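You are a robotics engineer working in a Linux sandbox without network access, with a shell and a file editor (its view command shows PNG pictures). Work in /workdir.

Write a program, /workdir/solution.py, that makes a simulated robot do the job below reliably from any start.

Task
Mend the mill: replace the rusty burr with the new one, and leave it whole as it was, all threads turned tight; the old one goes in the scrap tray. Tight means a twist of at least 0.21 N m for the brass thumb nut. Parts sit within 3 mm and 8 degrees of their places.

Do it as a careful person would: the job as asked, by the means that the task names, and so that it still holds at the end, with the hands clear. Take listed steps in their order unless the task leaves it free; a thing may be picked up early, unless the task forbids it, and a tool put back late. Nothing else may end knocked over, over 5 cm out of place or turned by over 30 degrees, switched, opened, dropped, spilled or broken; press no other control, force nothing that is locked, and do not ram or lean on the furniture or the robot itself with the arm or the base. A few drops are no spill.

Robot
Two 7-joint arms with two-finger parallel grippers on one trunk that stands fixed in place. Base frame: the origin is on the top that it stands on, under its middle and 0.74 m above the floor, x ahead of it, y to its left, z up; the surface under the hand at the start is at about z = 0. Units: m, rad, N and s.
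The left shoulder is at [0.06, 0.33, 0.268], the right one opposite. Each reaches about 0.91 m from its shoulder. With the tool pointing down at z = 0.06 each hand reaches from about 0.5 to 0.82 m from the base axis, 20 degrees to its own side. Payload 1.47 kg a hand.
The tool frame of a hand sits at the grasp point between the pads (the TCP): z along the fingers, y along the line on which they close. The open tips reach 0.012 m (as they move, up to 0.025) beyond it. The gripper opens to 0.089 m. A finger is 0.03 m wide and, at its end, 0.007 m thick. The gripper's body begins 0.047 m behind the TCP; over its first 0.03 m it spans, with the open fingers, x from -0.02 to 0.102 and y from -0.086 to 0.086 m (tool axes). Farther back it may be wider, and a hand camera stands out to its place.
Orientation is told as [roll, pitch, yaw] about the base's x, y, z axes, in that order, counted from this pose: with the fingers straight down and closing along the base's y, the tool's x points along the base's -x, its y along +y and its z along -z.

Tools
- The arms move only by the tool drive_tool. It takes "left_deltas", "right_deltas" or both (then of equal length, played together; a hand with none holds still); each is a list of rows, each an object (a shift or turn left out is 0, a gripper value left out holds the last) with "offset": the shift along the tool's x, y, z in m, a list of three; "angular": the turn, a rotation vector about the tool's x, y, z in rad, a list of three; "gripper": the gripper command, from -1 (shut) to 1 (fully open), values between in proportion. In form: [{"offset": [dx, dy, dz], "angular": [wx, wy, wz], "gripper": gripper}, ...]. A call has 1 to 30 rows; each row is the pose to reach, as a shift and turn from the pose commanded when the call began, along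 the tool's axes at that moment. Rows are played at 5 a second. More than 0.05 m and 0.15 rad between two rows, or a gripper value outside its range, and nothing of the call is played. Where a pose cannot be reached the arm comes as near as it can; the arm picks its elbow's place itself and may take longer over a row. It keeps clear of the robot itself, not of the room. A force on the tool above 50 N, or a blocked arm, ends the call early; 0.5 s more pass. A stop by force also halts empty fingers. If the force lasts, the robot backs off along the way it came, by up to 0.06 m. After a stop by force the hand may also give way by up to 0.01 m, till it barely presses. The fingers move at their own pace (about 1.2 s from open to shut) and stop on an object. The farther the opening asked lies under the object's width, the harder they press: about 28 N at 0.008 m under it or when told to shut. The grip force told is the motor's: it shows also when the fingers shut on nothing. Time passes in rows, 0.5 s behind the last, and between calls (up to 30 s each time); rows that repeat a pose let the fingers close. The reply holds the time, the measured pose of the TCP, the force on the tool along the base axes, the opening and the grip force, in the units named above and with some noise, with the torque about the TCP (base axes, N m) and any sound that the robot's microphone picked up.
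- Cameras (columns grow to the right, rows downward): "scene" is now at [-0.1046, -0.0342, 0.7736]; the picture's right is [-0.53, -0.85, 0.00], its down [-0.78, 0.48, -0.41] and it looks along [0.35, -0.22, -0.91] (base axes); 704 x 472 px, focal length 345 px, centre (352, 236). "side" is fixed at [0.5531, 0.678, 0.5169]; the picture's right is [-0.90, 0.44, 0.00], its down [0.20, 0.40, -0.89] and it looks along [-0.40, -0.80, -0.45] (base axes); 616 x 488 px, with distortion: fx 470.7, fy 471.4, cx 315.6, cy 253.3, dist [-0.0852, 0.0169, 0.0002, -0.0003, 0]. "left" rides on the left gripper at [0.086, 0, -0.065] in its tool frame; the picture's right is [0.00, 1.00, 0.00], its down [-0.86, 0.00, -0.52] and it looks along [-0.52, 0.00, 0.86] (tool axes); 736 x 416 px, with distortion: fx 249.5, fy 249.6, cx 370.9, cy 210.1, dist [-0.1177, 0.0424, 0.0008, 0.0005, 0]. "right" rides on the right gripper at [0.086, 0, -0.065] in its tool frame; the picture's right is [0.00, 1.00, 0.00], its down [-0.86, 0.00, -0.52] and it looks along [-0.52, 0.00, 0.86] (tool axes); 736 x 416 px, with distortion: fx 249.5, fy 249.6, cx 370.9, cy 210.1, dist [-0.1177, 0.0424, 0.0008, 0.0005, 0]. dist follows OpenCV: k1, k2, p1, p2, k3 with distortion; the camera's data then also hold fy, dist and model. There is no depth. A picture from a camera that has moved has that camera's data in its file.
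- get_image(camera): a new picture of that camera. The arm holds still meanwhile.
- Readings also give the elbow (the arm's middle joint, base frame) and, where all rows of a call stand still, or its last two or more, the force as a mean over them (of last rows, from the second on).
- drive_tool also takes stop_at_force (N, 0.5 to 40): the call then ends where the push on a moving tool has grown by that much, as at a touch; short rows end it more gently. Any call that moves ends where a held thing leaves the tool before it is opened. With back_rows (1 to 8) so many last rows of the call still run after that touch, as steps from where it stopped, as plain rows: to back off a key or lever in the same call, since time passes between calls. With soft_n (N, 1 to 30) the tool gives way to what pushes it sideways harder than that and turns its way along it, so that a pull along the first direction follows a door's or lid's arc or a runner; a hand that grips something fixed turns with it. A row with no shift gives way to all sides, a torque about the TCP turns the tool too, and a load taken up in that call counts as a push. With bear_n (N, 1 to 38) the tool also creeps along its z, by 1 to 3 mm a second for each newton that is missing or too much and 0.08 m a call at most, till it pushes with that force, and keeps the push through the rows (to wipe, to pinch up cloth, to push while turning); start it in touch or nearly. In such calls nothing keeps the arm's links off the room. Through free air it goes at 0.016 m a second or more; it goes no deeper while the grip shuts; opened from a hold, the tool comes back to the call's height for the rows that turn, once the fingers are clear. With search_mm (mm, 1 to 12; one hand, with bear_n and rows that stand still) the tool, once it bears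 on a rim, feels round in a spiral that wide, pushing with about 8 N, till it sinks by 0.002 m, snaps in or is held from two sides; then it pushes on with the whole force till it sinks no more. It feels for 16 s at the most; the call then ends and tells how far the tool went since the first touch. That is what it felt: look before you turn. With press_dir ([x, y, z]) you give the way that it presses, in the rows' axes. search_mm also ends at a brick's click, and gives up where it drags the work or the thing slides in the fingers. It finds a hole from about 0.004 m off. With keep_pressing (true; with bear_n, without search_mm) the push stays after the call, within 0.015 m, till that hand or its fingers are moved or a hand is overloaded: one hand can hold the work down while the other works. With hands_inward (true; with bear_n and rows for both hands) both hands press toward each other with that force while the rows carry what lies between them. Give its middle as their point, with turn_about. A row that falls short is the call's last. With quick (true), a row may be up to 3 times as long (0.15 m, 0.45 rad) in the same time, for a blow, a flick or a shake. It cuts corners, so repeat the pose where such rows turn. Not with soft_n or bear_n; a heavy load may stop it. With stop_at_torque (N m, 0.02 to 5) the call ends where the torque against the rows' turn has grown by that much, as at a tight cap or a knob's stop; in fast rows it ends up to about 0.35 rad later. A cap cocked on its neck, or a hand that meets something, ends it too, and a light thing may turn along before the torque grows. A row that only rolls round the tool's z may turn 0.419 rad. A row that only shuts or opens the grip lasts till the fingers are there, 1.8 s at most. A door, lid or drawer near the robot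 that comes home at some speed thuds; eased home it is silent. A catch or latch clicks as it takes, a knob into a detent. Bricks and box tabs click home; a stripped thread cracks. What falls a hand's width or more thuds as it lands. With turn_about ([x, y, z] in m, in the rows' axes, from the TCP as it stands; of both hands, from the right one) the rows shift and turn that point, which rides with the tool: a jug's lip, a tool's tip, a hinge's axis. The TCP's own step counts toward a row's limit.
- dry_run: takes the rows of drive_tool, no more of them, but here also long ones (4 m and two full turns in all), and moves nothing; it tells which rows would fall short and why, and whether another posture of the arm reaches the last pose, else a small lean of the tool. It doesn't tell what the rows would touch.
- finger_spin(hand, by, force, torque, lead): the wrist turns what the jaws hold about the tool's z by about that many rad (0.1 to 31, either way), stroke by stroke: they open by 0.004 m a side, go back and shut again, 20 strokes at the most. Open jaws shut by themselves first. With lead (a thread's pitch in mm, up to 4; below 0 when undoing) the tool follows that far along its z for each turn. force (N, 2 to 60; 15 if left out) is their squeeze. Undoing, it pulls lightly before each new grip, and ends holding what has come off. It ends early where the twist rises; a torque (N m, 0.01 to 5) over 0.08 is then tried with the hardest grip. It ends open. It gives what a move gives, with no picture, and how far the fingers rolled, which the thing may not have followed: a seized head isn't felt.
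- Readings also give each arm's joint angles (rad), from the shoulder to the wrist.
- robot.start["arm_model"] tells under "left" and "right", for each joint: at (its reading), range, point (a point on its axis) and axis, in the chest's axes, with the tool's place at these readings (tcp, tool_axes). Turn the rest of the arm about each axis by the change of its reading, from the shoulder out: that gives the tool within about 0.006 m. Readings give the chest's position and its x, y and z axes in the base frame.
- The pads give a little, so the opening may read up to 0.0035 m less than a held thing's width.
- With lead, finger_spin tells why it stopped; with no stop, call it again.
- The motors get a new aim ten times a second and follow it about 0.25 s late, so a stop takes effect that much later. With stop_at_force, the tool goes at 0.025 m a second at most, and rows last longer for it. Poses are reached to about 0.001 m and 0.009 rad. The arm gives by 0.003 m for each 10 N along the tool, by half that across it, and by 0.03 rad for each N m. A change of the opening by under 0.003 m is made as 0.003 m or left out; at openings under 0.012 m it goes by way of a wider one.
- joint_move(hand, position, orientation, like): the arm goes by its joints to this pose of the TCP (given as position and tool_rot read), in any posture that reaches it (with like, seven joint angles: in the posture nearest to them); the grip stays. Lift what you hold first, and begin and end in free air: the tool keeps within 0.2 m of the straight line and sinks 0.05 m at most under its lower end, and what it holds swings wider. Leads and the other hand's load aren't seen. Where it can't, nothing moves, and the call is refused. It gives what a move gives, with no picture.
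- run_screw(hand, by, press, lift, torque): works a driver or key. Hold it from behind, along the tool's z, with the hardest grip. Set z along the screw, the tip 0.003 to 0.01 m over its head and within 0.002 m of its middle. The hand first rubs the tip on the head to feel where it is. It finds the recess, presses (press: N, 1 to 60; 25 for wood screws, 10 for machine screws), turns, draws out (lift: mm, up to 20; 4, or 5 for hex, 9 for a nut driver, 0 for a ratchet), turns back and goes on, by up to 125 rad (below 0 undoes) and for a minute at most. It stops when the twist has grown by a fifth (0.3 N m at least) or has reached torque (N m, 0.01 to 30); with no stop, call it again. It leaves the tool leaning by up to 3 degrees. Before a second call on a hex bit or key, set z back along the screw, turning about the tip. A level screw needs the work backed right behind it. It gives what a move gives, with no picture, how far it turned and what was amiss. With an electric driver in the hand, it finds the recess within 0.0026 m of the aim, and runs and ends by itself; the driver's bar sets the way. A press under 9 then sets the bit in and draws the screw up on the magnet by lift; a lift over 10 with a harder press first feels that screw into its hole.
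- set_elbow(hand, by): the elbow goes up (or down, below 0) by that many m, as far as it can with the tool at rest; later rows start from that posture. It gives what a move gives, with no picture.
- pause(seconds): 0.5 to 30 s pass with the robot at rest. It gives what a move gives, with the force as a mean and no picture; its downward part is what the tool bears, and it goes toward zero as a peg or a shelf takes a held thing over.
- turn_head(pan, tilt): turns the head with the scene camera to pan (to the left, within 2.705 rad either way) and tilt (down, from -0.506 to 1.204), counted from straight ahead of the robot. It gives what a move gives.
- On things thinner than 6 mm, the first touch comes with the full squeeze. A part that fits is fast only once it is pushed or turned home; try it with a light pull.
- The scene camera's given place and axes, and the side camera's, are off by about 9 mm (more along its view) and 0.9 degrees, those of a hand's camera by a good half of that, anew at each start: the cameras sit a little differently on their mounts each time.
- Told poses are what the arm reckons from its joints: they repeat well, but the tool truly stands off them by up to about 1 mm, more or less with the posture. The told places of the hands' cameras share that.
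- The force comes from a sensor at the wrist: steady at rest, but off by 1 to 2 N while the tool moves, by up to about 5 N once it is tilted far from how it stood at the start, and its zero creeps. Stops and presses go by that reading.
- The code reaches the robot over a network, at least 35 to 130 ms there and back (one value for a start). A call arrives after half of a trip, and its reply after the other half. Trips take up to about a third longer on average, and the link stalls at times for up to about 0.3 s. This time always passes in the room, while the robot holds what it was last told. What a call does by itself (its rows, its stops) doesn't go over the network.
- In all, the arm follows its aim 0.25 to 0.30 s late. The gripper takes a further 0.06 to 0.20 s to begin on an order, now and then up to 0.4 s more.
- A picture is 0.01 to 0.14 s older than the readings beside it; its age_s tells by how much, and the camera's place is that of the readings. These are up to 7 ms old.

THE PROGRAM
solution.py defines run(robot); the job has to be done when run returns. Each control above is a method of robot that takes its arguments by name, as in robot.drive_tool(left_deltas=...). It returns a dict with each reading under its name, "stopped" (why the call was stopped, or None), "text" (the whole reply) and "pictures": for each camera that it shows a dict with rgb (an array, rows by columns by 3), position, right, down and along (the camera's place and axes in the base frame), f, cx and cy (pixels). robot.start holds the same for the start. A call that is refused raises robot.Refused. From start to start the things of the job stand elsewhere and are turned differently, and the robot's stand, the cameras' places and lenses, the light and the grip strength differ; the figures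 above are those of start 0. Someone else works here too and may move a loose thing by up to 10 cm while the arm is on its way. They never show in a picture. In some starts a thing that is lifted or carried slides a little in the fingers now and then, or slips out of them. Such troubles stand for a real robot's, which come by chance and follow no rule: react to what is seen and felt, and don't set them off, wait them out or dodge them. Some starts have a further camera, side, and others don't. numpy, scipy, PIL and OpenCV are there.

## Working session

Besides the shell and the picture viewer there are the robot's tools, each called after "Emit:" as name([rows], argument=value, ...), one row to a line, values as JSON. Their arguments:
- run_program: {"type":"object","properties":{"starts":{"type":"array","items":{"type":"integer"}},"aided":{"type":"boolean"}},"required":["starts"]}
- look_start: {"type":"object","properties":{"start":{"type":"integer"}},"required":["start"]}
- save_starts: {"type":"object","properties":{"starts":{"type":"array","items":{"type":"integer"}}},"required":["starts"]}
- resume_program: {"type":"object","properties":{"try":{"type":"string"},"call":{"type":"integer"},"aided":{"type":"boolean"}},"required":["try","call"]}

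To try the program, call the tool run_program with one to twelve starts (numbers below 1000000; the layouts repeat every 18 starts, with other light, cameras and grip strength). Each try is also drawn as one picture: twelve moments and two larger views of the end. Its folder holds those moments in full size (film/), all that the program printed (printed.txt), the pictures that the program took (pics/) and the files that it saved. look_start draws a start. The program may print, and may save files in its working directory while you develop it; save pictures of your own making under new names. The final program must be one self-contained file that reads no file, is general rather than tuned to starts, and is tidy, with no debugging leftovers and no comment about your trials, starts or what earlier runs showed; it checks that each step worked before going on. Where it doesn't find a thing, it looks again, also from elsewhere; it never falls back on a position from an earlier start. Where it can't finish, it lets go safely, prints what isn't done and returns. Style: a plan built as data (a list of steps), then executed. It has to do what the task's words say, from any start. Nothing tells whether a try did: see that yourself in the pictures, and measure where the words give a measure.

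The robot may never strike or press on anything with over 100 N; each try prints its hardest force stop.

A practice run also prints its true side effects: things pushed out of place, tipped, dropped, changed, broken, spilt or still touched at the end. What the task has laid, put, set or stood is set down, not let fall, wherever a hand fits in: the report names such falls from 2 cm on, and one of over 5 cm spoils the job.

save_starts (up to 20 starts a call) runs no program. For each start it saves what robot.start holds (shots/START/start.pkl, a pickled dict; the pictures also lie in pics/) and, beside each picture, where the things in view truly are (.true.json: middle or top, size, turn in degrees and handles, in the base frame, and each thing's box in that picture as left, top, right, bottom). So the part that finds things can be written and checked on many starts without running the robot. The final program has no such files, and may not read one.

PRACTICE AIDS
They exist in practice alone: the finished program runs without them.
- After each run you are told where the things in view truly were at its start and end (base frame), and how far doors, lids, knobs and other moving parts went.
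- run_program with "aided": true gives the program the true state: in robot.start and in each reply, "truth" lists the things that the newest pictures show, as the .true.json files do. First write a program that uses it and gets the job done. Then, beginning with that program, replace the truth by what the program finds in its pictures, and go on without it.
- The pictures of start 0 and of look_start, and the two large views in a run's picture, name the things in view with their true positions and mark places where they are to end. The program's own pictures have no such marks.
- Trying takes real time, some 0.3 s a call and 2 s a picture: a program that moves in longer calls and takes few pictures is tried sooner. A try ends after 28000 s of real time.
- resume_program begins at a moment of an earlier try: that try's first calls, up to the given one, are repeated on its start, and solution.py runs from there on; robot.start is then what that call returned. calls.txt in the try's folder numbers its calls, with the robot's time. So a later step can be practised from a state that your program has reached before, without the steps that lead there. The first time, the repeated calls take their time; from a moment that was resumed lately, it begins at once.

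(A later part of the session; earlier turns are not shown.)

```bash
cd /workdir; head -1 runs/015_start26/log.txt; for s in 26; do echo "### $s"; awk '/== start_nut/{f=1} f' runs/015_start$s/log.txt | grep -v "set_jaws\|pic " | cut -c1-165 | tail -52; done; grep "track mill" runs/015_start26/log.txt | cut -c1-100
```

```text
[0] /workdir/runs/015_start26 4595
### 26
[353]   #184 start_nut/20 p(118.1,-129.4,188.0) tw0.01 ln(0.00,-0.01) F(3.7,4.5,0.3) Tz0.04 w29.1 q3=0.2 
[357]   #185 start_nut/20 p(118.4,-131.1,187.4) tw-2.69 ln(-0.00,0.01) F(6.0,2.0,4.2) Tz0.02 w29.1 q3=0.7 
[358]   #186 touch/3 p(118.4,-131.1,187.4) tw-2.69 ln(-0.00,0.01) F(2.4,2.0,-0.3) Tz0.03 w29.1 q3=0.7 S 2: the force on the tool changed by as much as was asked; 
[359]   #187 line/1 p(118.4,-131.2,187.4) tw-2.69 ln(-0.00,0.01) F(5.5,3.8,-0.8) Tz-0.02 w29.1 q3=0.7 
[363]   #189 release/8 p(117.0,-132.0,307.3) tw-2.69 ln(0.00,0.01) F(0.0,0.0,-0.4) Tz-0.01 w47.3 q3=0.5 
[363] == tighten
[370]   #192 go/21 p(116.7,-131.2,306.8) tw-0.04 ln(0.00,0.01) F(0.0,0.1,-0.3) Tz0.0 w47.3 q3=0.0 
[370]     track mill (118,-130,0) y-101 t0 err(0.3,0.7,-0.0,0.4,0.0) credit 0.69 0.2s
[370]     track thumb nut (118,-131,160) y-49 t0 err(0.0,0.2,-0.9,0.0,0.0) credit 0.74 0.0s
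[374]   #194 touch/17 p(115.8,-132.3,226.7) tw-0.04 ln(-0.00,0.01) F(-0.1,0.0,-0.1) Tz0.0 w47.3 q3=0.1 
[374]     track mill (118,-131,0) y-101 t0 err(0.4,0.3,-0.0,0.5,0.0) credit 0.68 0.2s
[374]     track thumb nut (118,-131,160) y-49 t0 err(0.4,0.5,-0.1,0.0,0.0) credit 0.73 0.0s
[377]   #196 touch/8 p(115.5,-132.7,187.2) tw-0.04 ln(-0.00,0.01) F(0.2,0.2,-0.1) Tz0.01 w47.3 q3=0.1 
[382]   #199 roll/7 p(115.7,-132.4,187.1) tw2.70 ln(0.00,0.01) F(0.0,-0.1,-0.1) Tz-0.01 w40.3 q3=-0.5 
[383]   #200 line/1 p(116.3,-129.4,187.2) tw2.69 ln(0.00,0.01) F(0.0,-0.1,-0.1) Tz0.0 w40.3 q3=-0.5 
[389]   #202 roll/14 p(116.7,-130.9,186.1) tw-2.70 ln(0.00,0.02) F(1.0,-7.0,3.0) Tz0.03 w29.1 q3=0.6 
[395]   #204 roll/14 p(116.5,-129.3,186.2) tw2.70 ln(0.01,0.01) F(0.0,0.0,0.1) Tz0.0 w40.3 q3=-0.5 
[396]   #205 line/1 p(116.4,-129.3,185.8) tw2.70 ln(0.00,0.01) F(0.1,0.0,0.0) Tz0.0 w40.3 q3=-0.5 
[402]   #207 roll/14 p(116.0,-130.3,184.5) tw-2.70 ln(0.00,0.01) F(-3.3,-1.0,0.1) Tz0.02 w29.7 q3=0.6 
[407]   #209 roll/14 p(116.4,-129.1,184.6) tw2.71 ln(0.00,0.01) F(0.0,0.0,0.0) Tz0.0 w40.0 q3=-0.5 
[408]   #210 line/1 p(116.2,-129.3,184.3) tw2.70 ln(0.00,0.01) F(-0.1,-0.1,-0.1) Tz0.01 w40.0 q3=-0.5 
[414]   #212 roll/14 p(115.7,-130.2,183.0) tw-2.70 ln(0.01,0.01) F(-1.6,-1.7,0.3) Tz0.03 w29.7 q3=0.6 
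[419]   #214 roll/14 p(116.3,-129.6,184.0) tw2.70 ln(0.00,0.01) F(-0.1,0.0,0.3) Tz0.0 w39.5 q3=-0.5 
[420]   #215 line/1 p(116.3,-129.7,183.9) tw2.69 ln(0.00,0.01) F(-0.1,0.0,0.2) Tz0.0 w39.5 q3=-0.5 
[426]   #217 roll/14 p(115.5,-130.0,182.8) tw-2.70 ln(0.00,0.01) F(-2.2,-2.8,1.0) Tz0.03 w28.8 q3=0.6 
[431]   #219 roll/14 p(116.3,-129.7,181.8) tw2.71 ln(0.01,0.01) F(-0.5,-0.1,0.3) Tz0.0 w40.0 q3=-0.5 
[432]   #220 line/1 p(118.7,-129.5,182.4) tw2.71 ln(0.01,0.01) F(-0.2,0.0,0.1) Tz0.0 w40.0 q3=-0.5 
[444]   #222 roll/30 p(116.0,-130.3,182.9) tw-0.82 ln(0.01,0.02) F(-9.9,-4.0,3.0) Tz0.03 w29.1 q3=0.2 
[448]   #223 roll/16 p(116.6,-129.2,181.3) tw-2.70 ln(0.01,0.01) F(-6.6,1.9,0.8) Tz0.03 w29.1 q3=0.6 
[454]   #225 roll/14 p(118.2,-129.7,180.9) tw2.73 ln(0.01,0.01) F(-0.2,0.0,0.0) Tz0.0 w40.0 q3=-0.5 
[455]   #226 line/1 p(117.4,-130.6,182.4) tw2.73 ln(0.00,0.01) F(0.0,0.0,0.0) Tz0.0 w40.0 q3=-0.5 
[466]   #228 roll/30 p(115.6,-130.9,181.8) tw-0.80 ln(0.01,0.01) F(-8.7,-3.8,3.0) Tz0.01 w29.7 q3=0.2 
[471]   #229 roll/16 p(117.1,-128.4,180.7) tw-2.67 ln(0.00,0.00) F(-2.7,5.8,-0.2) Tz0.03 w29.7 q3=0.6 
[477]   #231 roll/14 p(117.6,-130.3,181.2) tw2.71 ln(0.00,0.01) F(-0.3,-0.1,0.1) Tz0.0 w39.5 q3=-0.5 
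[477]   #232 line/1 p(117.6,-130.4,180.5) tw2.71 ln(0.00,0.01) F(-0.2,0.1,0.3) Tz0.0 w39.5 q3=-0.5 
[480]   #234 roll/30 p(116.5,-129.7,181.4) tw2.44 ln(0.00,0.01) F(-0.6,0.7,0.2) Tz-0.11 w30.0 q3=-0.5 S 3: the torque grew by the amount asked; the commanded pose
[483]   #236 roll/4 p(116.3,-130.0,181.0) tw1.00 ln(-0.00,0.00) F(-0.2,0.0,0.2) Tz0.0 w40.0 q3=-0.1 
[484]   #237 line/1 p(118.1,-129.9,181.1) tw1.00 ln(0.00,0.00) F(-0.2,-0.1,-0.1) Tz0.0 w40.0 q3=-0.1 
[491]   #239 roll/30 p(117.9,-130.0,181.0) tw0.77 ln(0.00,0.00) F(-0.3,0.1,0.1) Tz-0.09 w29.1 q3=-0.1 S 13: the torque grew by the amount asked; the commanded pos
[493]   #241 roll/1 p(118.3,-130.3,181.5) tw1.00 ln(-0.00,0.00) F(-0.1,0.0,0.1) Tz0.0 w39.5 q3=-0.1 
[494]   #242 line/1 p(117.2,-130.8,180.3) tw1.01 ln(-0.00,0.00) F(-0.2,0.1,-0.1) Tz0.0 w39.5 q3=-0.1 
[499]   #244 roll/30 p(117.5,-130.4,180.5) tw0.83 ln(-0.00,-0.00) F(-0.4,0.3,0.2) Tz-0.27 w28.8 q3=-0.1 S 11: the torque grew by the amount asked; the commanded pos
[501]   #246 line/2 p(117.6,-130.6,239.2) tw0.84 ln(-0.00,-0.00) F(0.1,0.2,0.1) Tz0.0 w50.1 q3=-0.1 
[501] == inspect
[503]   #247 go/7 p(117.8,-130.5,239.5) tw0.01 ln(0.00,-0.00) F(-0.5,0.0,0.1) Tz0.0 w50.1 q3=0.1 
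[503]     track mill (118,-129,0) y-107 t0 err(-0.4,0.6,-0.0,0.4,0.0) credit 0.66 0.2s
[503]     track crank (118,-129,139) y-104 t1 err(0.3,1.1,-0.7,-0.4,0.5) credit 0.65 0.1s
[503]     track mill (118,-129,0) y-107 t0 err(-0.2,0.5,-0.0,0.3,0.0) credit 0.66 0.2s
[503]     track thumb nut (118,-130,154) y-52 t0 err(-0.2,0.4,0.4,0.0,0.0) credit 0.72 0.0s
[503] == withdraw
[506]   #250 go/5 p(117.8,-131.0,380.2) tw0.02 ln(0.00,-0.01) F(-0.3,0.1,0.0) Tz-0.01 w50.1 q3=0.1 
[506] !! The mill is mended.
[62]     track mill (118,-130,0) y-100 t0 err(-0.4,0.2,0.0,0.2,0.0) credit 0.67 0.2s
[67]     track mill (118,-130,0) y-100 t0 err(-0.3,0.4,0.0,-0.1,0.0) credit 0.73 0.2s
[196]     track mill (118,-129,0) y-100 t0 err(0.0,0.6,0.0,0.0,0.0) credit 0.70 0.2s
[200]     track mill (118,-130,0) y-100 t0 err(-0.0,0.2,0.0,0.0,0.0) credit 0.67 0.2s
[223]     track mill (118,-130,0) y-100 t0 err(0.0,0.3,0.0,0.0,0.0) credit 0.71 0.2s
[228]     track mill (118,-130,0) y-100 t0 err(-0.2,0.5,0.0,-0.0,0.0) credit 0.69 0.2s
[266]     track mill (118,-129,0) y-100 t0 err(-0.1,0.7,0.0,0.1,0.0) credit 0.69 0.1s
[285]     track mill (118,-130,0) y-100 t0 err(0.3,0.4,0.0,0.0,0.0) credit 0.71 0.2s
[306]     track mill (118,-129,0) y-100 t0 err(-0.3,0.7,0.0,0.1,0.0) credit 0.69 0.1s
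[321]     track mill (118,-129,0) y-100 t0 err(-0.3,0.8,-0.0,-0.1,0.0) credit 0.70 0.2s
[343]     track mill (118,-130,0) y-100 t0 err(-0.5,-0.4,-0.0,-0.0,0.0) credit 0.68 0.1s
[370]     track mill (118,-130,0) y-101 t0 err(0.3,0.7,-0.0,0.4,0.0) credit 0.69 0.2s
[374]     track mill (118,-131,0) y-101 t0 err(0.4,0.3,-0.0,0.5,0.0) credit 0.68 0.2s
[503]     track mill (118,-129,0) y-107 t0 err(-0.4,0.6,-0.0,0.4,0.0) credit 0.66 0.2s
[503]     track mill (118,-129,0) y-107 t0 err(-0.2,0.5,-0.0,0.3,0.0) credit 0.66 0.2s
```

```bash
cd /workdir; awk '/== start_nut/{f=1} /== tighten/{f=0} f' runs/015_start19/log.txt | grep -v "set_jaws\|pic " | cut -c1-165 | head -48; grep -h "recognise" runs/015_start{31,24,25,27,28,23}/log.txt | grep -v "tray" | cut -c1-120
```

```text
[310] == start_nut
[315]   #168 go/12 p(529.6,-181.3,146.5) tw0.04 ln(-0.00,0.00) F(0.0,-0.3,0.4) Tz-0.02 w47.6 q3=0.1 
[315]     track thumb nut (530,-179,0) y80 t0 err(1.4,0.6,-0.4,0.0,0.0) credit 0.79 0.1s
[319]   #170 touch/17 p(530.0,-180.8,66.5) tw0.04 ln(-0.00,0.00) F(0.0,0.0,0.5) Tz-0.03 w47.6 q3=0.1 
[319]     track thumb nut (531,-179,0) y79 t0 err(1.5,0.7,-0.4,0.0,0.0) credit 0.85 0.1s
[322]   #172 touch/9 p(529.2,-180.9,26.0) tw0.04 ln(-0.00,0.00) F(0.0,0.0,0.4) Tz-0.02 w47.6 q3=0.1 
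[325]   #174 touch/6 p(529.1,-180.4,57.0) tw0.04 ln(-0.00,0.00) F(-0.4,0.0,-0.7) Tz-0.03 w28.8 q3=0.1 
[331]   #175 go/24 p(340.4,50.5,221.9) tw2.30 ln(0.00,-0.00) F(-0.3,-0.1,-0.4) Tz-0.02 w28.8 q3=0.7 
[332]   #176 go/5 p(295.3,75.8,203.4) tw2.70 ln(0.00,0.00) F(0.0,-0.1,-1.0) Tz-0.02 w28.8 q3=0.7 
[332]     track thumb nut (293,74,178) y-85 t0 err(0.2,0.5,1.3,0.0,0.3) credit 0.85 0.1s
[332]     track thumb nut (293,75,178) y-84 t0 err(0.4,0.6,1.1,0.0,0.1) credit 0.85 0.0s
[332]     track mill (293,73,0) y-88 t0 err(-0.3,0.6,0.0,-0.0,0.0) credit 0.72 0.1s
[334]   #178 line/1 p(296.2,74.3,203.4) tw2.66 ln(0.00,0.00) F(-0.4,0.1,-0.5) Tz-0.01 w28.8 q3=0.7 
[335]   #179 touch/6 p(296.4,74.8,191.1) tw2.66 ln(0.00,0.00) F(0.0,-0.2,0.6) Tz-0.02 w28.8 q3=0.7 S 6: the force on the tool changed by as much as was asked; 
[337]   #180 start_nut/5 p(296.4,74.8,191.1) tw2.66 ln(0.00,0.00) F(-0.5,-1.0,3.0) Tz-0.02 w28.8 q3=0.7 
[342]   #181 start_nut/20 p(289.7,68.5,191.4) tw-0.04 ln(0.00,0.00) F(-1.1,-0.4,1.2) Tz-0.02 w28.8 q3=0.7 
[346]   #182 start_nut/20 p(294.1,77.9,191.5) tw-2.75 ln(-0.00,-0.01) F(0.1,-1.4,2.8) Tz-0.01 w28.8 q3=0.6 
[347]   #183 touch/3 p(293.4,77.5,195.7) tw-2.75 ln(-0.00,-0.01) F(-0.1,-0.3,-0.6) Tz-0.02 w28.8 q3=0.6 
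[347] !! setback: the thread does not take the thumb nut
[350]   #185 touch/4 p(293.6,77.9,215.5) tw-2.75 ln(-0.00,-0.01) F(0.0,-0.2,-0.6) Tz-0.02 w28.8 q3=0.6 
[350]     track thumb nut (294,76,189) y-35 t1 err(0.4,0.1,-0.1,0.0,0.7) credit 0.83 0.1s
[350]     track thumb nut (294,76,189) y-35 t1 err(0.4,0.2,-0.2,0.0,0.7) credit 0.82 0.0s
[355]   #188 go/20 p(509.7,-118.7,50.3) tw0.00 ln(0.00,0.00) F(-0.2,0.2,0.0) Tz-0.01 w28.8 q3=0.4 
[358]   #189 touch/14 p(508.4,-120.0,25.9) tw0.00 ln(0.00,0.00) F(0.0,-0.2,0.4) Tz-0.01 w28.8 q3=0.4 S 11: the force on the tool changed by as much as was asked;
[360]   #191 release/6 p(507.6,-120.1,145.7) tw0.00 ln(0.00,0.00) F(-0.2,-0.1,0.2) Tz-0.02 w47.3 q3=0.5 
[360]     track thumb nut (510,-119,0) y90 t0 err(0.9,0.9,-0.4,0.0,0.0) credit 0.79 0.1s
[363]   #195 go/2 p(510.0,-119.1,146.5) tw0.09 ln(0.00,0.00) F(-0.3,-0.1,0.3) Tz-0.02 w47.3 q3=0.5 
[363]     track thumb nut (510,-119,0) y86 t0 err(1.0,0.7,-0.4,0.0,0.0) credit 0.80 0.1s
[367]   #197 touch/17 p(509.4,-119.3,66.7) tw0.09 ln(0.00,0.00) F(-0.1,-0.2,-0.1) Tz-0.02 w47.3 q3=0.4 
[367]     track thumb nut (510,-119,0) y84 t0 err(1.4,0.8,-0.4,0.0,0.0) credit 0.83 0.1s
[369]   #199 touch/9 p(510.1,-119.1,27.0) tw0.09 ln(0.00,0.00) F(-0.1,-0.1,0.2) Tz-0.01 w47.3 q3=0.4 
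[372]   #201 touch/6 p(509.9,-118.7,57.0) tw0.09 ln(0.00,0.00) F(-0.1,0.1,-0.5) Tz-0.01 w29.7 q3=0.4 
[378]   #202 go/22 p(322.1,57.0,222.5) tw2.39 ln(-0.00,-0.00) F(0.0,-0.4,-0.9) Tz-0.01 w29.7 q3=1.1 
[379]   #203 go/4 p(290.8,72.0,204.3) tw2.70 ln(-0.00,-0.00) F(-0.2,-0.1,-0.6) Tz-0.02 w29.7 q3=1.1 
[379]     track thumb nut (291,72,177) y-92 t0 err(-0.3,1.0,0.8,0.0,0.1) credit 0.86 0.1s
[379]     track thumb nut (291,72,177) y-90 t0 err(-0.3,1.1,0.7,0.0,0.1) credit 0.86 0.0s
[379]     track mill (293,73,0) y-88 t0 err(-0.0,0.5,0.0,0.0,0.0) credit 0.71 0.1s
[380]   #205 line/1 p(294.3,72.0,203.9) tw2.68 ln(-0.00,-0.00) F(-0.1,-0.1,-0.7) Tz-0.01 w29.7 q3=1.1 
[382]   #206 touch/6 p(294.1,72.0,192.5) tw2.68 ln(-0.00,-0.00) F(-0.7,-0.3,0.7) Tz-0.01 w29.7 q3=1.1 S 6: the force on the tool changed by as much as was asked; 
[384]   #207 start_nut/5 p(294.1,72.1,192.5) tw2.68 ln(-0.00,-0.00) F(-0.3,-0.2,0.4) Tz-0.02 w29.7 q3=1.1 
[388]   #208 start_nut/20 p(292.9,72.5,188.5) tw-0.03 ln(-0.00,-0.00) F(1.6,1.8,2.0) Tz0.01 w29.1 q3=0.9 
[393]   #209 start_nut/20 p(293.1,72.5,187.8) tw-2.73 ln(0.00,0.00) F(3.4,2.9,1.9) Tz0.0 w29.1 q3=0.8 
[394]   #210 touch/3 p(293.1,72.5,187.8) tw-2.73 ln(0.00,0.00) F(0.9,1.3,1.0) Tz-0.04 w29.1 q3=0.8 S 3: the force on the tool changed by as much as was asked; 
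[395]   #211 line/1 p(293.1,72.5,187.8) tw-2.72 ln(-0.00,0.00) F(2.5,2.3,-0.1) Tz-0.03 w29.1 q3=0.8 
[398]   #213 release/7 p(292.1,72.3,307.5) tw-2.73 ln(-0.00,0.00) F(-0.1,-0.2,0.1) Tz-0.02 w47.3 q3=0.8 
[36]     recognise new burr (197,-248,47) y-80 t140 err(14.1,-12.8,-3.6,0.8,139.9) credit 0.33 2.8s
[36]     recognise new burr (300,-31,43) y-14 t132 err(128.3,239.0,-5.4,6.9,132.5) credit 0.10 3.0s
[36]     recognise new burr (300,-46,33) y-62 t117 err(117.6,180.0,-8.8,18.9,117.4) credit 0.11 3.2s
[65]     recognise new burr (171,-249,0) y39 t1 err(-0.1,0.3,-0.2,-0.4,0.7) credit 0.71 2.9s
[36]     recognise new burr (400,-402,-0) y-15 t0 err(-0.1,0.2,-0.5,9.0,0.3) credit 0.65 3.1s
[326]     recognise thumb nut (272,18,-1) y6 t3 err(0.1,0.4,-1.4,0.0,2.7) credit 0.71 1.8s
[358]     recognise thumb nut (370,163,1) y12 t1 err(0.0,-1.3,0.4,0.0,1.5) credit 0.77 1.7s
[36]     recognise new burr (369,-341,-0) y13 t0 err(0.7,-0.1,-0.9,-1.5,0.0) credit 0.73 3.0s
[301]     recognise crank (562,-237,0) y113 t0 err(1.4,-0.7,0.1,0.3,0.3) credit 0.76 6.0s
[36]     recognise new burr (183,-436,-0) y1 t0 err(-0.9,0.4,-0.9,0.3,0.2) credit 0.70 2.8s
[278]     recognise new burr (190,-697,1) y45 t0 err(-0.0,0.1,0.2,0.4,0.4) credit 0.71 2.5s
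[39]     recognise new burr (297,-397,1) y17 t0 err(0.4,-0.0,0.1,-0.1,0.2) credit 0.73 2.9s
[312]     recognise crank (300,-530,0) y-145 t0 err(0.9,0.8,0.1,0.3,0.1) credit 0.80 5.8s
[36]     recognise new burr (257,-412,0) y20 t0 err(-0.0,0.8,-0.2,-4.0,0.4) credit 0.73 2.9s
[324]     recognise thumb nut (257,53,0) y-1 t3 err(-0.1,-0.1,-0.2,0.0,2.5) credit 0.78 1.8s
```

```bash
cd /workdir && ls src dev && wc -l src/*.py && cat src/a_geom.py src/b_things.py
```

```text
dev:
D.pkl
cal.pkl
cal.py
cams.pkl
col.py
dims.py
e1.py
e10.py
e11.py
e2.py
e3.py
e4.py
e5.py
e6.py
e7.py
e8.py
e9.py
ed.py
fitdims.py
fix7.npy
hooks.py
lay.py
lib0.py
lib1.py
mk.sh
mont.py
off.py
pr.sh
show.py
src_013
src_014
sum.sh
t1.py
t10.py
t11.py
t12.py
t13.py
t14.py
t15.py
t16.py
t17.py
t2.py
t3.py
t4.py
t5.py
t6.py
t7.py
t8.py
t9.py
vis0.py

src:
a_geom.py
b_things.py
c_view.py
d_arm.py
e_scene.py
f_job.py
  235 src/a_geom.py
   86 src/b_things.py
  335 src/c_view.py
  147 src/d_arm.py
  213 src/e_scene.py
  523 src/f_job.py
 1539 total
import itertools
import math
from dataclasses import dataclass
from functools import cached_property, lru_cache

import cv2
import numpy as np
from scipy import ndimage, optimize
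from scipy.spatial.transform import Rotation

# ------------------------------------------------------------------ poses

UP = np.array([0.0, 0.0, 1.0])
FINGERS_DOWN = np.diag([-1.0, 1.0, -1.0])


def wrap(angle, period=2 * math.pi):
    return (angle + period / 2) % period - period / 2


def unit(v):
    return v / (np.linalg.norm(v, axis=-1, keepdims=True) + 1e-12)


def turn(vector):
    return Rotation.from_rotvec(vector).as_matrix()


def rotvec(matrix):
    return Rotation.from_matrix(matrix).as_rotvec()


def between(a, b):
    """The least turn that takes direction a to direction b."""
    return unit(np.cross(a, b)) * math.acos(np.clip(a @ b, -1, 1))


def bearing(v):
    return math.atan2(v[1], v[0])


def level(angle):
    return np.array([math.cos(angle), math.sin(angle), 0.0])


def gap(a, b):
    """Distance of two points in plan."""
    return math.hypot(a[0] - b[0], a[1] - b[1])


def grid(*axes):
    return np.stack(np.meshgrid(*axes, indexing="ij"), -1).reshape(-1, len(axes))


def ramp(x, zero, one):
    return np.clip((x - zero) / (one - zero), 0, 1)


class Pose:
    """Place p and axes R of one frame in another."""

    def __init__(self, p=(0, 0, 0), R=None):
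        self.p = np.array(p, float)
        self.R = np.eye(3) if R is None else R

    def __matmul__(self, other):
        return Pose(self.to_world(other.p), self.R @ other.R)

    def inverse(self):
        return Pose(-self.R.T @ self.p, self.R.T)

    def to_world(self, points):
        return np.asarray(points) @ self.R.T + self.p

    def to_local(self, points):
        return (np.asarray(points) - self.p) @ self.R

    def shifted(self, by):
        return Pose(self.p + by, self.R)

    def raised(self, by):
        return Pose(self.p + by * UP, self.R)

    def at_height(self, z):
        return self.raised(z - self.p[2])

    def advanced(self, by):
        return Pose(self.p + by * self.R[:, 2], self.R)

    def turned(self, vector, about=None):
        about, R = self.p if about is None else about, turn(vector)
        return Pose(about + R @ (self.p - about), R @ self.R)

    @property
    def yaw(self):
        return bearing(self.R[:, 0])

    @property
    def tilt(self):
        return math.acos(np.clip(self.R[2, 2], -1, 1))


def apart(a, b):
    """The distance and the angle between two poses."""
    return np.linalg.norm(a.p - b.p), np.linalg.norm(rotvec(a.R.T @ b.R))


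def standing(x, y, z=0.0, yaw=0.0):
    return Pose((x, y, z), turn(yaw * UP))


# ------------------------------------------------------------------ shapes

class Solid:
    """A convex body between two level polygons that are alike but for their size."""

    def __init__(self, colour, low, high, smooth=False, crisp=False):
        self.colour, self.smooth, self.crisp = colour, smooth, crisp
        self.corners = np.vstack([low, high])
        sides = unit(np.cross(np.roll(low, -1, 0) - low, high - low))
        self.normals = np.vstack([sides, -UP, UP])
        self.offsets = (self.normals * np.vstack([low, low[0], high[0]])).sum(1)

    def distance(self, points):
        return (points @ self.normals.T - self.offsets).max(-1)

    def crossing(self, points, ways, grown):
        """From where to where each ray runs inside the body."""
        speed = ways @ self.normals.T
        at = (self.offsets + grown - points @ self.normals.T) / np.where(abs(speed) < 1e-9, 1e-9, speed)
        return np.where(speed < 0, at, -1).max(1), np.where(speed >= 0, at, 1).min(1)

    def edges(self, eye):
        """Both ends of each outline or crisp edge, as seen from eye."""
        n = len(self.corners) // 2
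        k, following = np.arange(n), np.roll(np.arange(n), -1)
        faces = self.normals @ eye > self.offsets
        first, second = np.concatenate([k, k + n, k]), np.concatenate([following, following + n, k + n])
        sides = faces[:n]
        shows = np.concatenate([sides != faces[n], (sides != faces[n + 1]) | self.crisp,
                                (sides != np.roll(sides, 1)) | (self.crisp and not self.smooth)])
        return self.corners[np.array([first[shows], second[shows]])]

    def filling(self, step):
        """Points spread through the body."""
        low, high = self.corners.min(0), self.corners.max(0)
        counts = np.maximum(1, np.round((high - low) / step))
        points = grid(*(a + (np.arange(n) + 0.5) / n * (b - a) for a, b, n in zip(low, high, counts)))
        return points[self.distance(points) < -0.001]


def ring(radius, z, count, x=0.0, phase=0.0):
    return np.array([radius * level(2 * math.pi * (k + phase) / count) + (x, 0, z) for k in range(count)])


def cone(colour, z0, z1, r0, r1=None, x=0.0, crisp=False):
    r1 = r1 or r0
    count = 48 if r1 > 0.03 else 24 if max(r0, r1) > 0.008 else 12
    mean = 1 + (math.pi / count) ** 2 / 2
    return Solid(colour, ring(r0 * mean, z0, count, x), ring(r1 * mean, z1, count, x), True, crisp)


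def hexagon(colour, z0, z1, flats):
    return Solid(colour, *(ring(flats / math.sqrt(3), z, 6, phase=0.5) for z in (z0, z1)), crisp=True)


def box(colour, x0, x1, y0, y1, z0, z1):
    return Solid(colour, *(np.array([(x0, y0, z), (x1, y0, z), (x1, y1, z), (x0, y1, z)]) for z in (z0, z1)))


def slab(colour, z0, z1, half_x, half_y):
    return box(colour, -half_x, half_x, -half_y, half_y, z0, z1)


def basin(colour, z0, z1, half_x, half_y, flare=0.0015, radius=0.01):
    """A slab with round corners that narrows toward its foot."""
    corner = ring(radius, 0, 12, phase=0.5)
    return Solid(colour, *(corner + np.sign(corner) * (half_x - inset, half_y - inset, 0) + z * UP
                           for z, inset in ((z0, radius + flare), (z1, radius))), smooth=True)


def lattice(solid, step):
    """Points all through a box, its corners included."""
    return grid(*(np.linspace(a, b, 2 + int((b - a) / step)) for a, b in zip(solid.corners[0], solid.corners[6])))


class Shape:
    """Convex solids, less one hollow."""

    def __init__(self, solids, hollow=None):
        self.solids, self.hollow = solids, hollow
        self.corners = np.vstack([s.corners for s in solids + [hollow] if s])
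        self.middle = (self.corners.min(0) + self.corners.max(0)) / 2
        self.radius = np.linalg.norm(self.corners - self.middle, axis=1).max()
        grain = min(self.radius / 4, 0.0045 if self.radius < 0.07 else 0.02)
        self.filling = {}
        for solid in solids:
            self.filling.setdefault(solid.colour, []).extend(solid.filling(grain))

    def distance(self, points):
        d = np.min([s.distance(points) for s in self.solids], axis=0)
        return np.maximum(d, -self.hollow.distance(points)) if self.hollow else d

    def hides(self, points, eye):
        """Whether the shape lies between each point and eye."""
        ways, skin = unit(eye - points), 0.00015
        free = self.hollow.crossing(points, ways, skin) if self.hollow else (1, -1)
        hidden = np.zeros(len(points), bool)
        for solid in self.solids:
            enter, leave = solid.crossing(points, ways, -skin)
            enter = np.maximum(enter, 0)
            hidden |= (leave > enter) & ((enter < free[0]) | (leave > free[1]))
        return hidden

    def contour(self, eye, step):
        """Points and directions of the edges that show from eye."""
        first, second = np.concatenate([s.edges(eye) for s in self.solids + [self.hollow] if s], axis=1)
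        lengths = np.linalg.norm(second - first, axis=1)
        totals = np.cumsum(lengths)
        run = np.arange(step / 2, totals[-1], step)
        k = np.searchsorted(totals, run)
        tangents = unit(second - first)[k]
        points = second[k] - (totals[k] - run)[:, None] * tangents
        keep = (abs(self.distance(points)) < 0.0002) & ~self.hides(points, eye)
        return points[keep], tangents[keep]


def clearance(points, bodies):
    """The least distance of the points from the table and from each (shape, pose), as far as that is small."""
    least = points[:, 2].min()
    for shape, pose in bodies:
        local = pose.to_local(points)
        near = local[np.linalg.norm(local - shape.middle, axis=1) < shape.radius + 0.04]
        least = min(least, shape.distance(near).min()) if len(near) else least
    return least


# ------------------------------------------------------------------ the things of the job

@dataclass(eq=False)
class Grip:
    middle: tuple
    width: float
    bite: float             # how far the fingertips reach past its middle
    across: tuple = None    # the line on which the fingers must close, if it matters


@dataclass(eq=False)
class Thing:
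    name: str
    shape: Shape
    mark: tuple             # colour, middle and radius of the patch by which it is spotted
    period: float           # the turn after which it looks the same; 0 if it always does
    grips: tuple = ()
    lying: float = 0.0      # its tilt when it lies on its side

    @property
    def pivot(self):
        return self.grips[0].middle if self.grips else self.shape.middle

    def body(self, pose):
        return [(self.shape, pose)]


def burr(name, colour, mark):
    shape = Shape([cone(colour, 0.0007, 0.027, 0.0211, 0.0115), cone(colour, 0.027, 0.0463, 0.0115, crisp=True),
                   hexagon(colour, 0.0463, 0.0572, 0.0151)], cone(None, 0, 0.0573, 0.0041, crisp=True))
    return Thing(name, shape, (mark, (0, 0, 0.02), 0.015), math.pi / 3, (Grip((0, 0, 0.040), 0.023, 0.009),), 1.77)


NEW_BURR = burr("new burr", "grey", "steel")
OLD_BURR = burr("rusty burr", "rust", "rust")
NUT = Thing("thumb nut",
            Shape([cone("brass", 0, 0.005, 0.009), cone("brass", 0.005, 0.016, 0.015),
                   cone("brass", 0.016, 0.017, 0.015, 0.014, crisp=True)], cone(None, -0.0001, 0.0171, 0.004, crisp=True)),
            ("brass", (0, 0, 0.01), 0.012), 0, (Grip((0, 0, 0.011), 0.030, 0.009),), math.pi / 2)
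KNOB = 0.0798
CRANK = Thing("crank",
              Shape([cone("black", 0, 0.014, 0.0158, crisp=True),
                     box("black", 0.012, 0.085, -0.0069, 0.0069, 0.0015, 0.0045),
                     cone("wood", 0.0045, 0.0244, 0.0052, 0.0118, KNOB), cone("wood", 0.0244, 0.0356, 0.0118, x=KNOB),
                     cone("wood", 0.0356, 0.0406, 0.0118, 0.0073, KNOB)], hexagon(None, -0.0001, 0.0141, 0.0156)),
              ("wood", (KNOB, 0, 0.028), 0.011), 2 * math.pi,
              (Grip((0, 0, 0.007), 0.033, 0.005, (0, 1, 0)), Grip((KNOB, 0, 0.028), 0.023, 0.011, (1, 0, 0))),
              math.pi / 2)
MILL_TOP, SPINDLE_TOP = 0.0847, 0.165
MILL = Thing("mill",
             Shape([slab("dark", 0.0017, 0.0108, 0.0652, 0.0652), slab("dark", 0.0108, 0.0815, 0.052, 0.052),
                    slab("dark", 0.0815, MILL_TOP, 0.0625, 0.0625), cone("dark", MILL_TOP, 0.122, 0.025, 0.0548),
                    cone("dark", 0.122, 0.1242, 0.0548)], cone(None, 0.1, 0.1243, 0.023, 0.0497, crisp=True)),
             ("dark", (0, 0, 0.065), 0.06), math.pi / 2)
SPINDLE = Shape([cone("dark", 0.094, SPINDLE_TOP, 0.004)])
TRAY = Thing("scrap tray",
             Shape([basin("red", 0, 0.0248, 0.059, 0.049)], basin(None, 0.004, 0.0249, 0.0583, 0.0483)),
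             ("red", (0, 0, 0.012), 0.075), math.pi)
TRAY_FLOOR = 0.004
SEAT = {OLD_BURR: 0.094, NEW_BURR: 0.094, CRANK: 0.140, NUT: 0.154}    # heights of the parts' feet on the mill
PITCH = 0.00125


def tip_reach(opening):
    return float(np.interp(opening, (0, 0.02, 0.04, 0.06, 0.089), (0.0244, 0.0254, 0.0242, 0.0212, 0.0124)))


def finger_boxes(opening):
    """The fingers and their links in the tool frame."""
    tip, inner = tip_reach(opening), opening / 2
    pieces = ((0, 0.007, 0, 0.018), (0, 0.010, 0.018, 0.042), (0, 0.018, 0.040, 0.055), (-0.01, 0.042, 0.055, 0.085))
    return [box(None, -0.016, 0.016, *sorted((side * (inner + a), side * (inner + b))), tip - far, tip - near)
            for a, b, near, far in pieces for side in (-1, 1)]


WRIST = np.vstack([lattice(solid, 0.02) for solid in (box(None, -0.02, 0.104, -0.045, 0.045, -0.11, -0.047),
                                                      box(None, -0.04, 0.04, -0.065, 0.065, -0.15, -0.077),
                                                      box(None, -0.055, 0.055, -0.055, 0.055, -0.29, -0.15))])


@lru_cache
def finger_points(opening):
    boxes = finger_boxes(opening)
    return np.vstack([lattice(solid, 0.006 if k < 4 else 0.012) for k, solid in enumerate(boxes)])
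```

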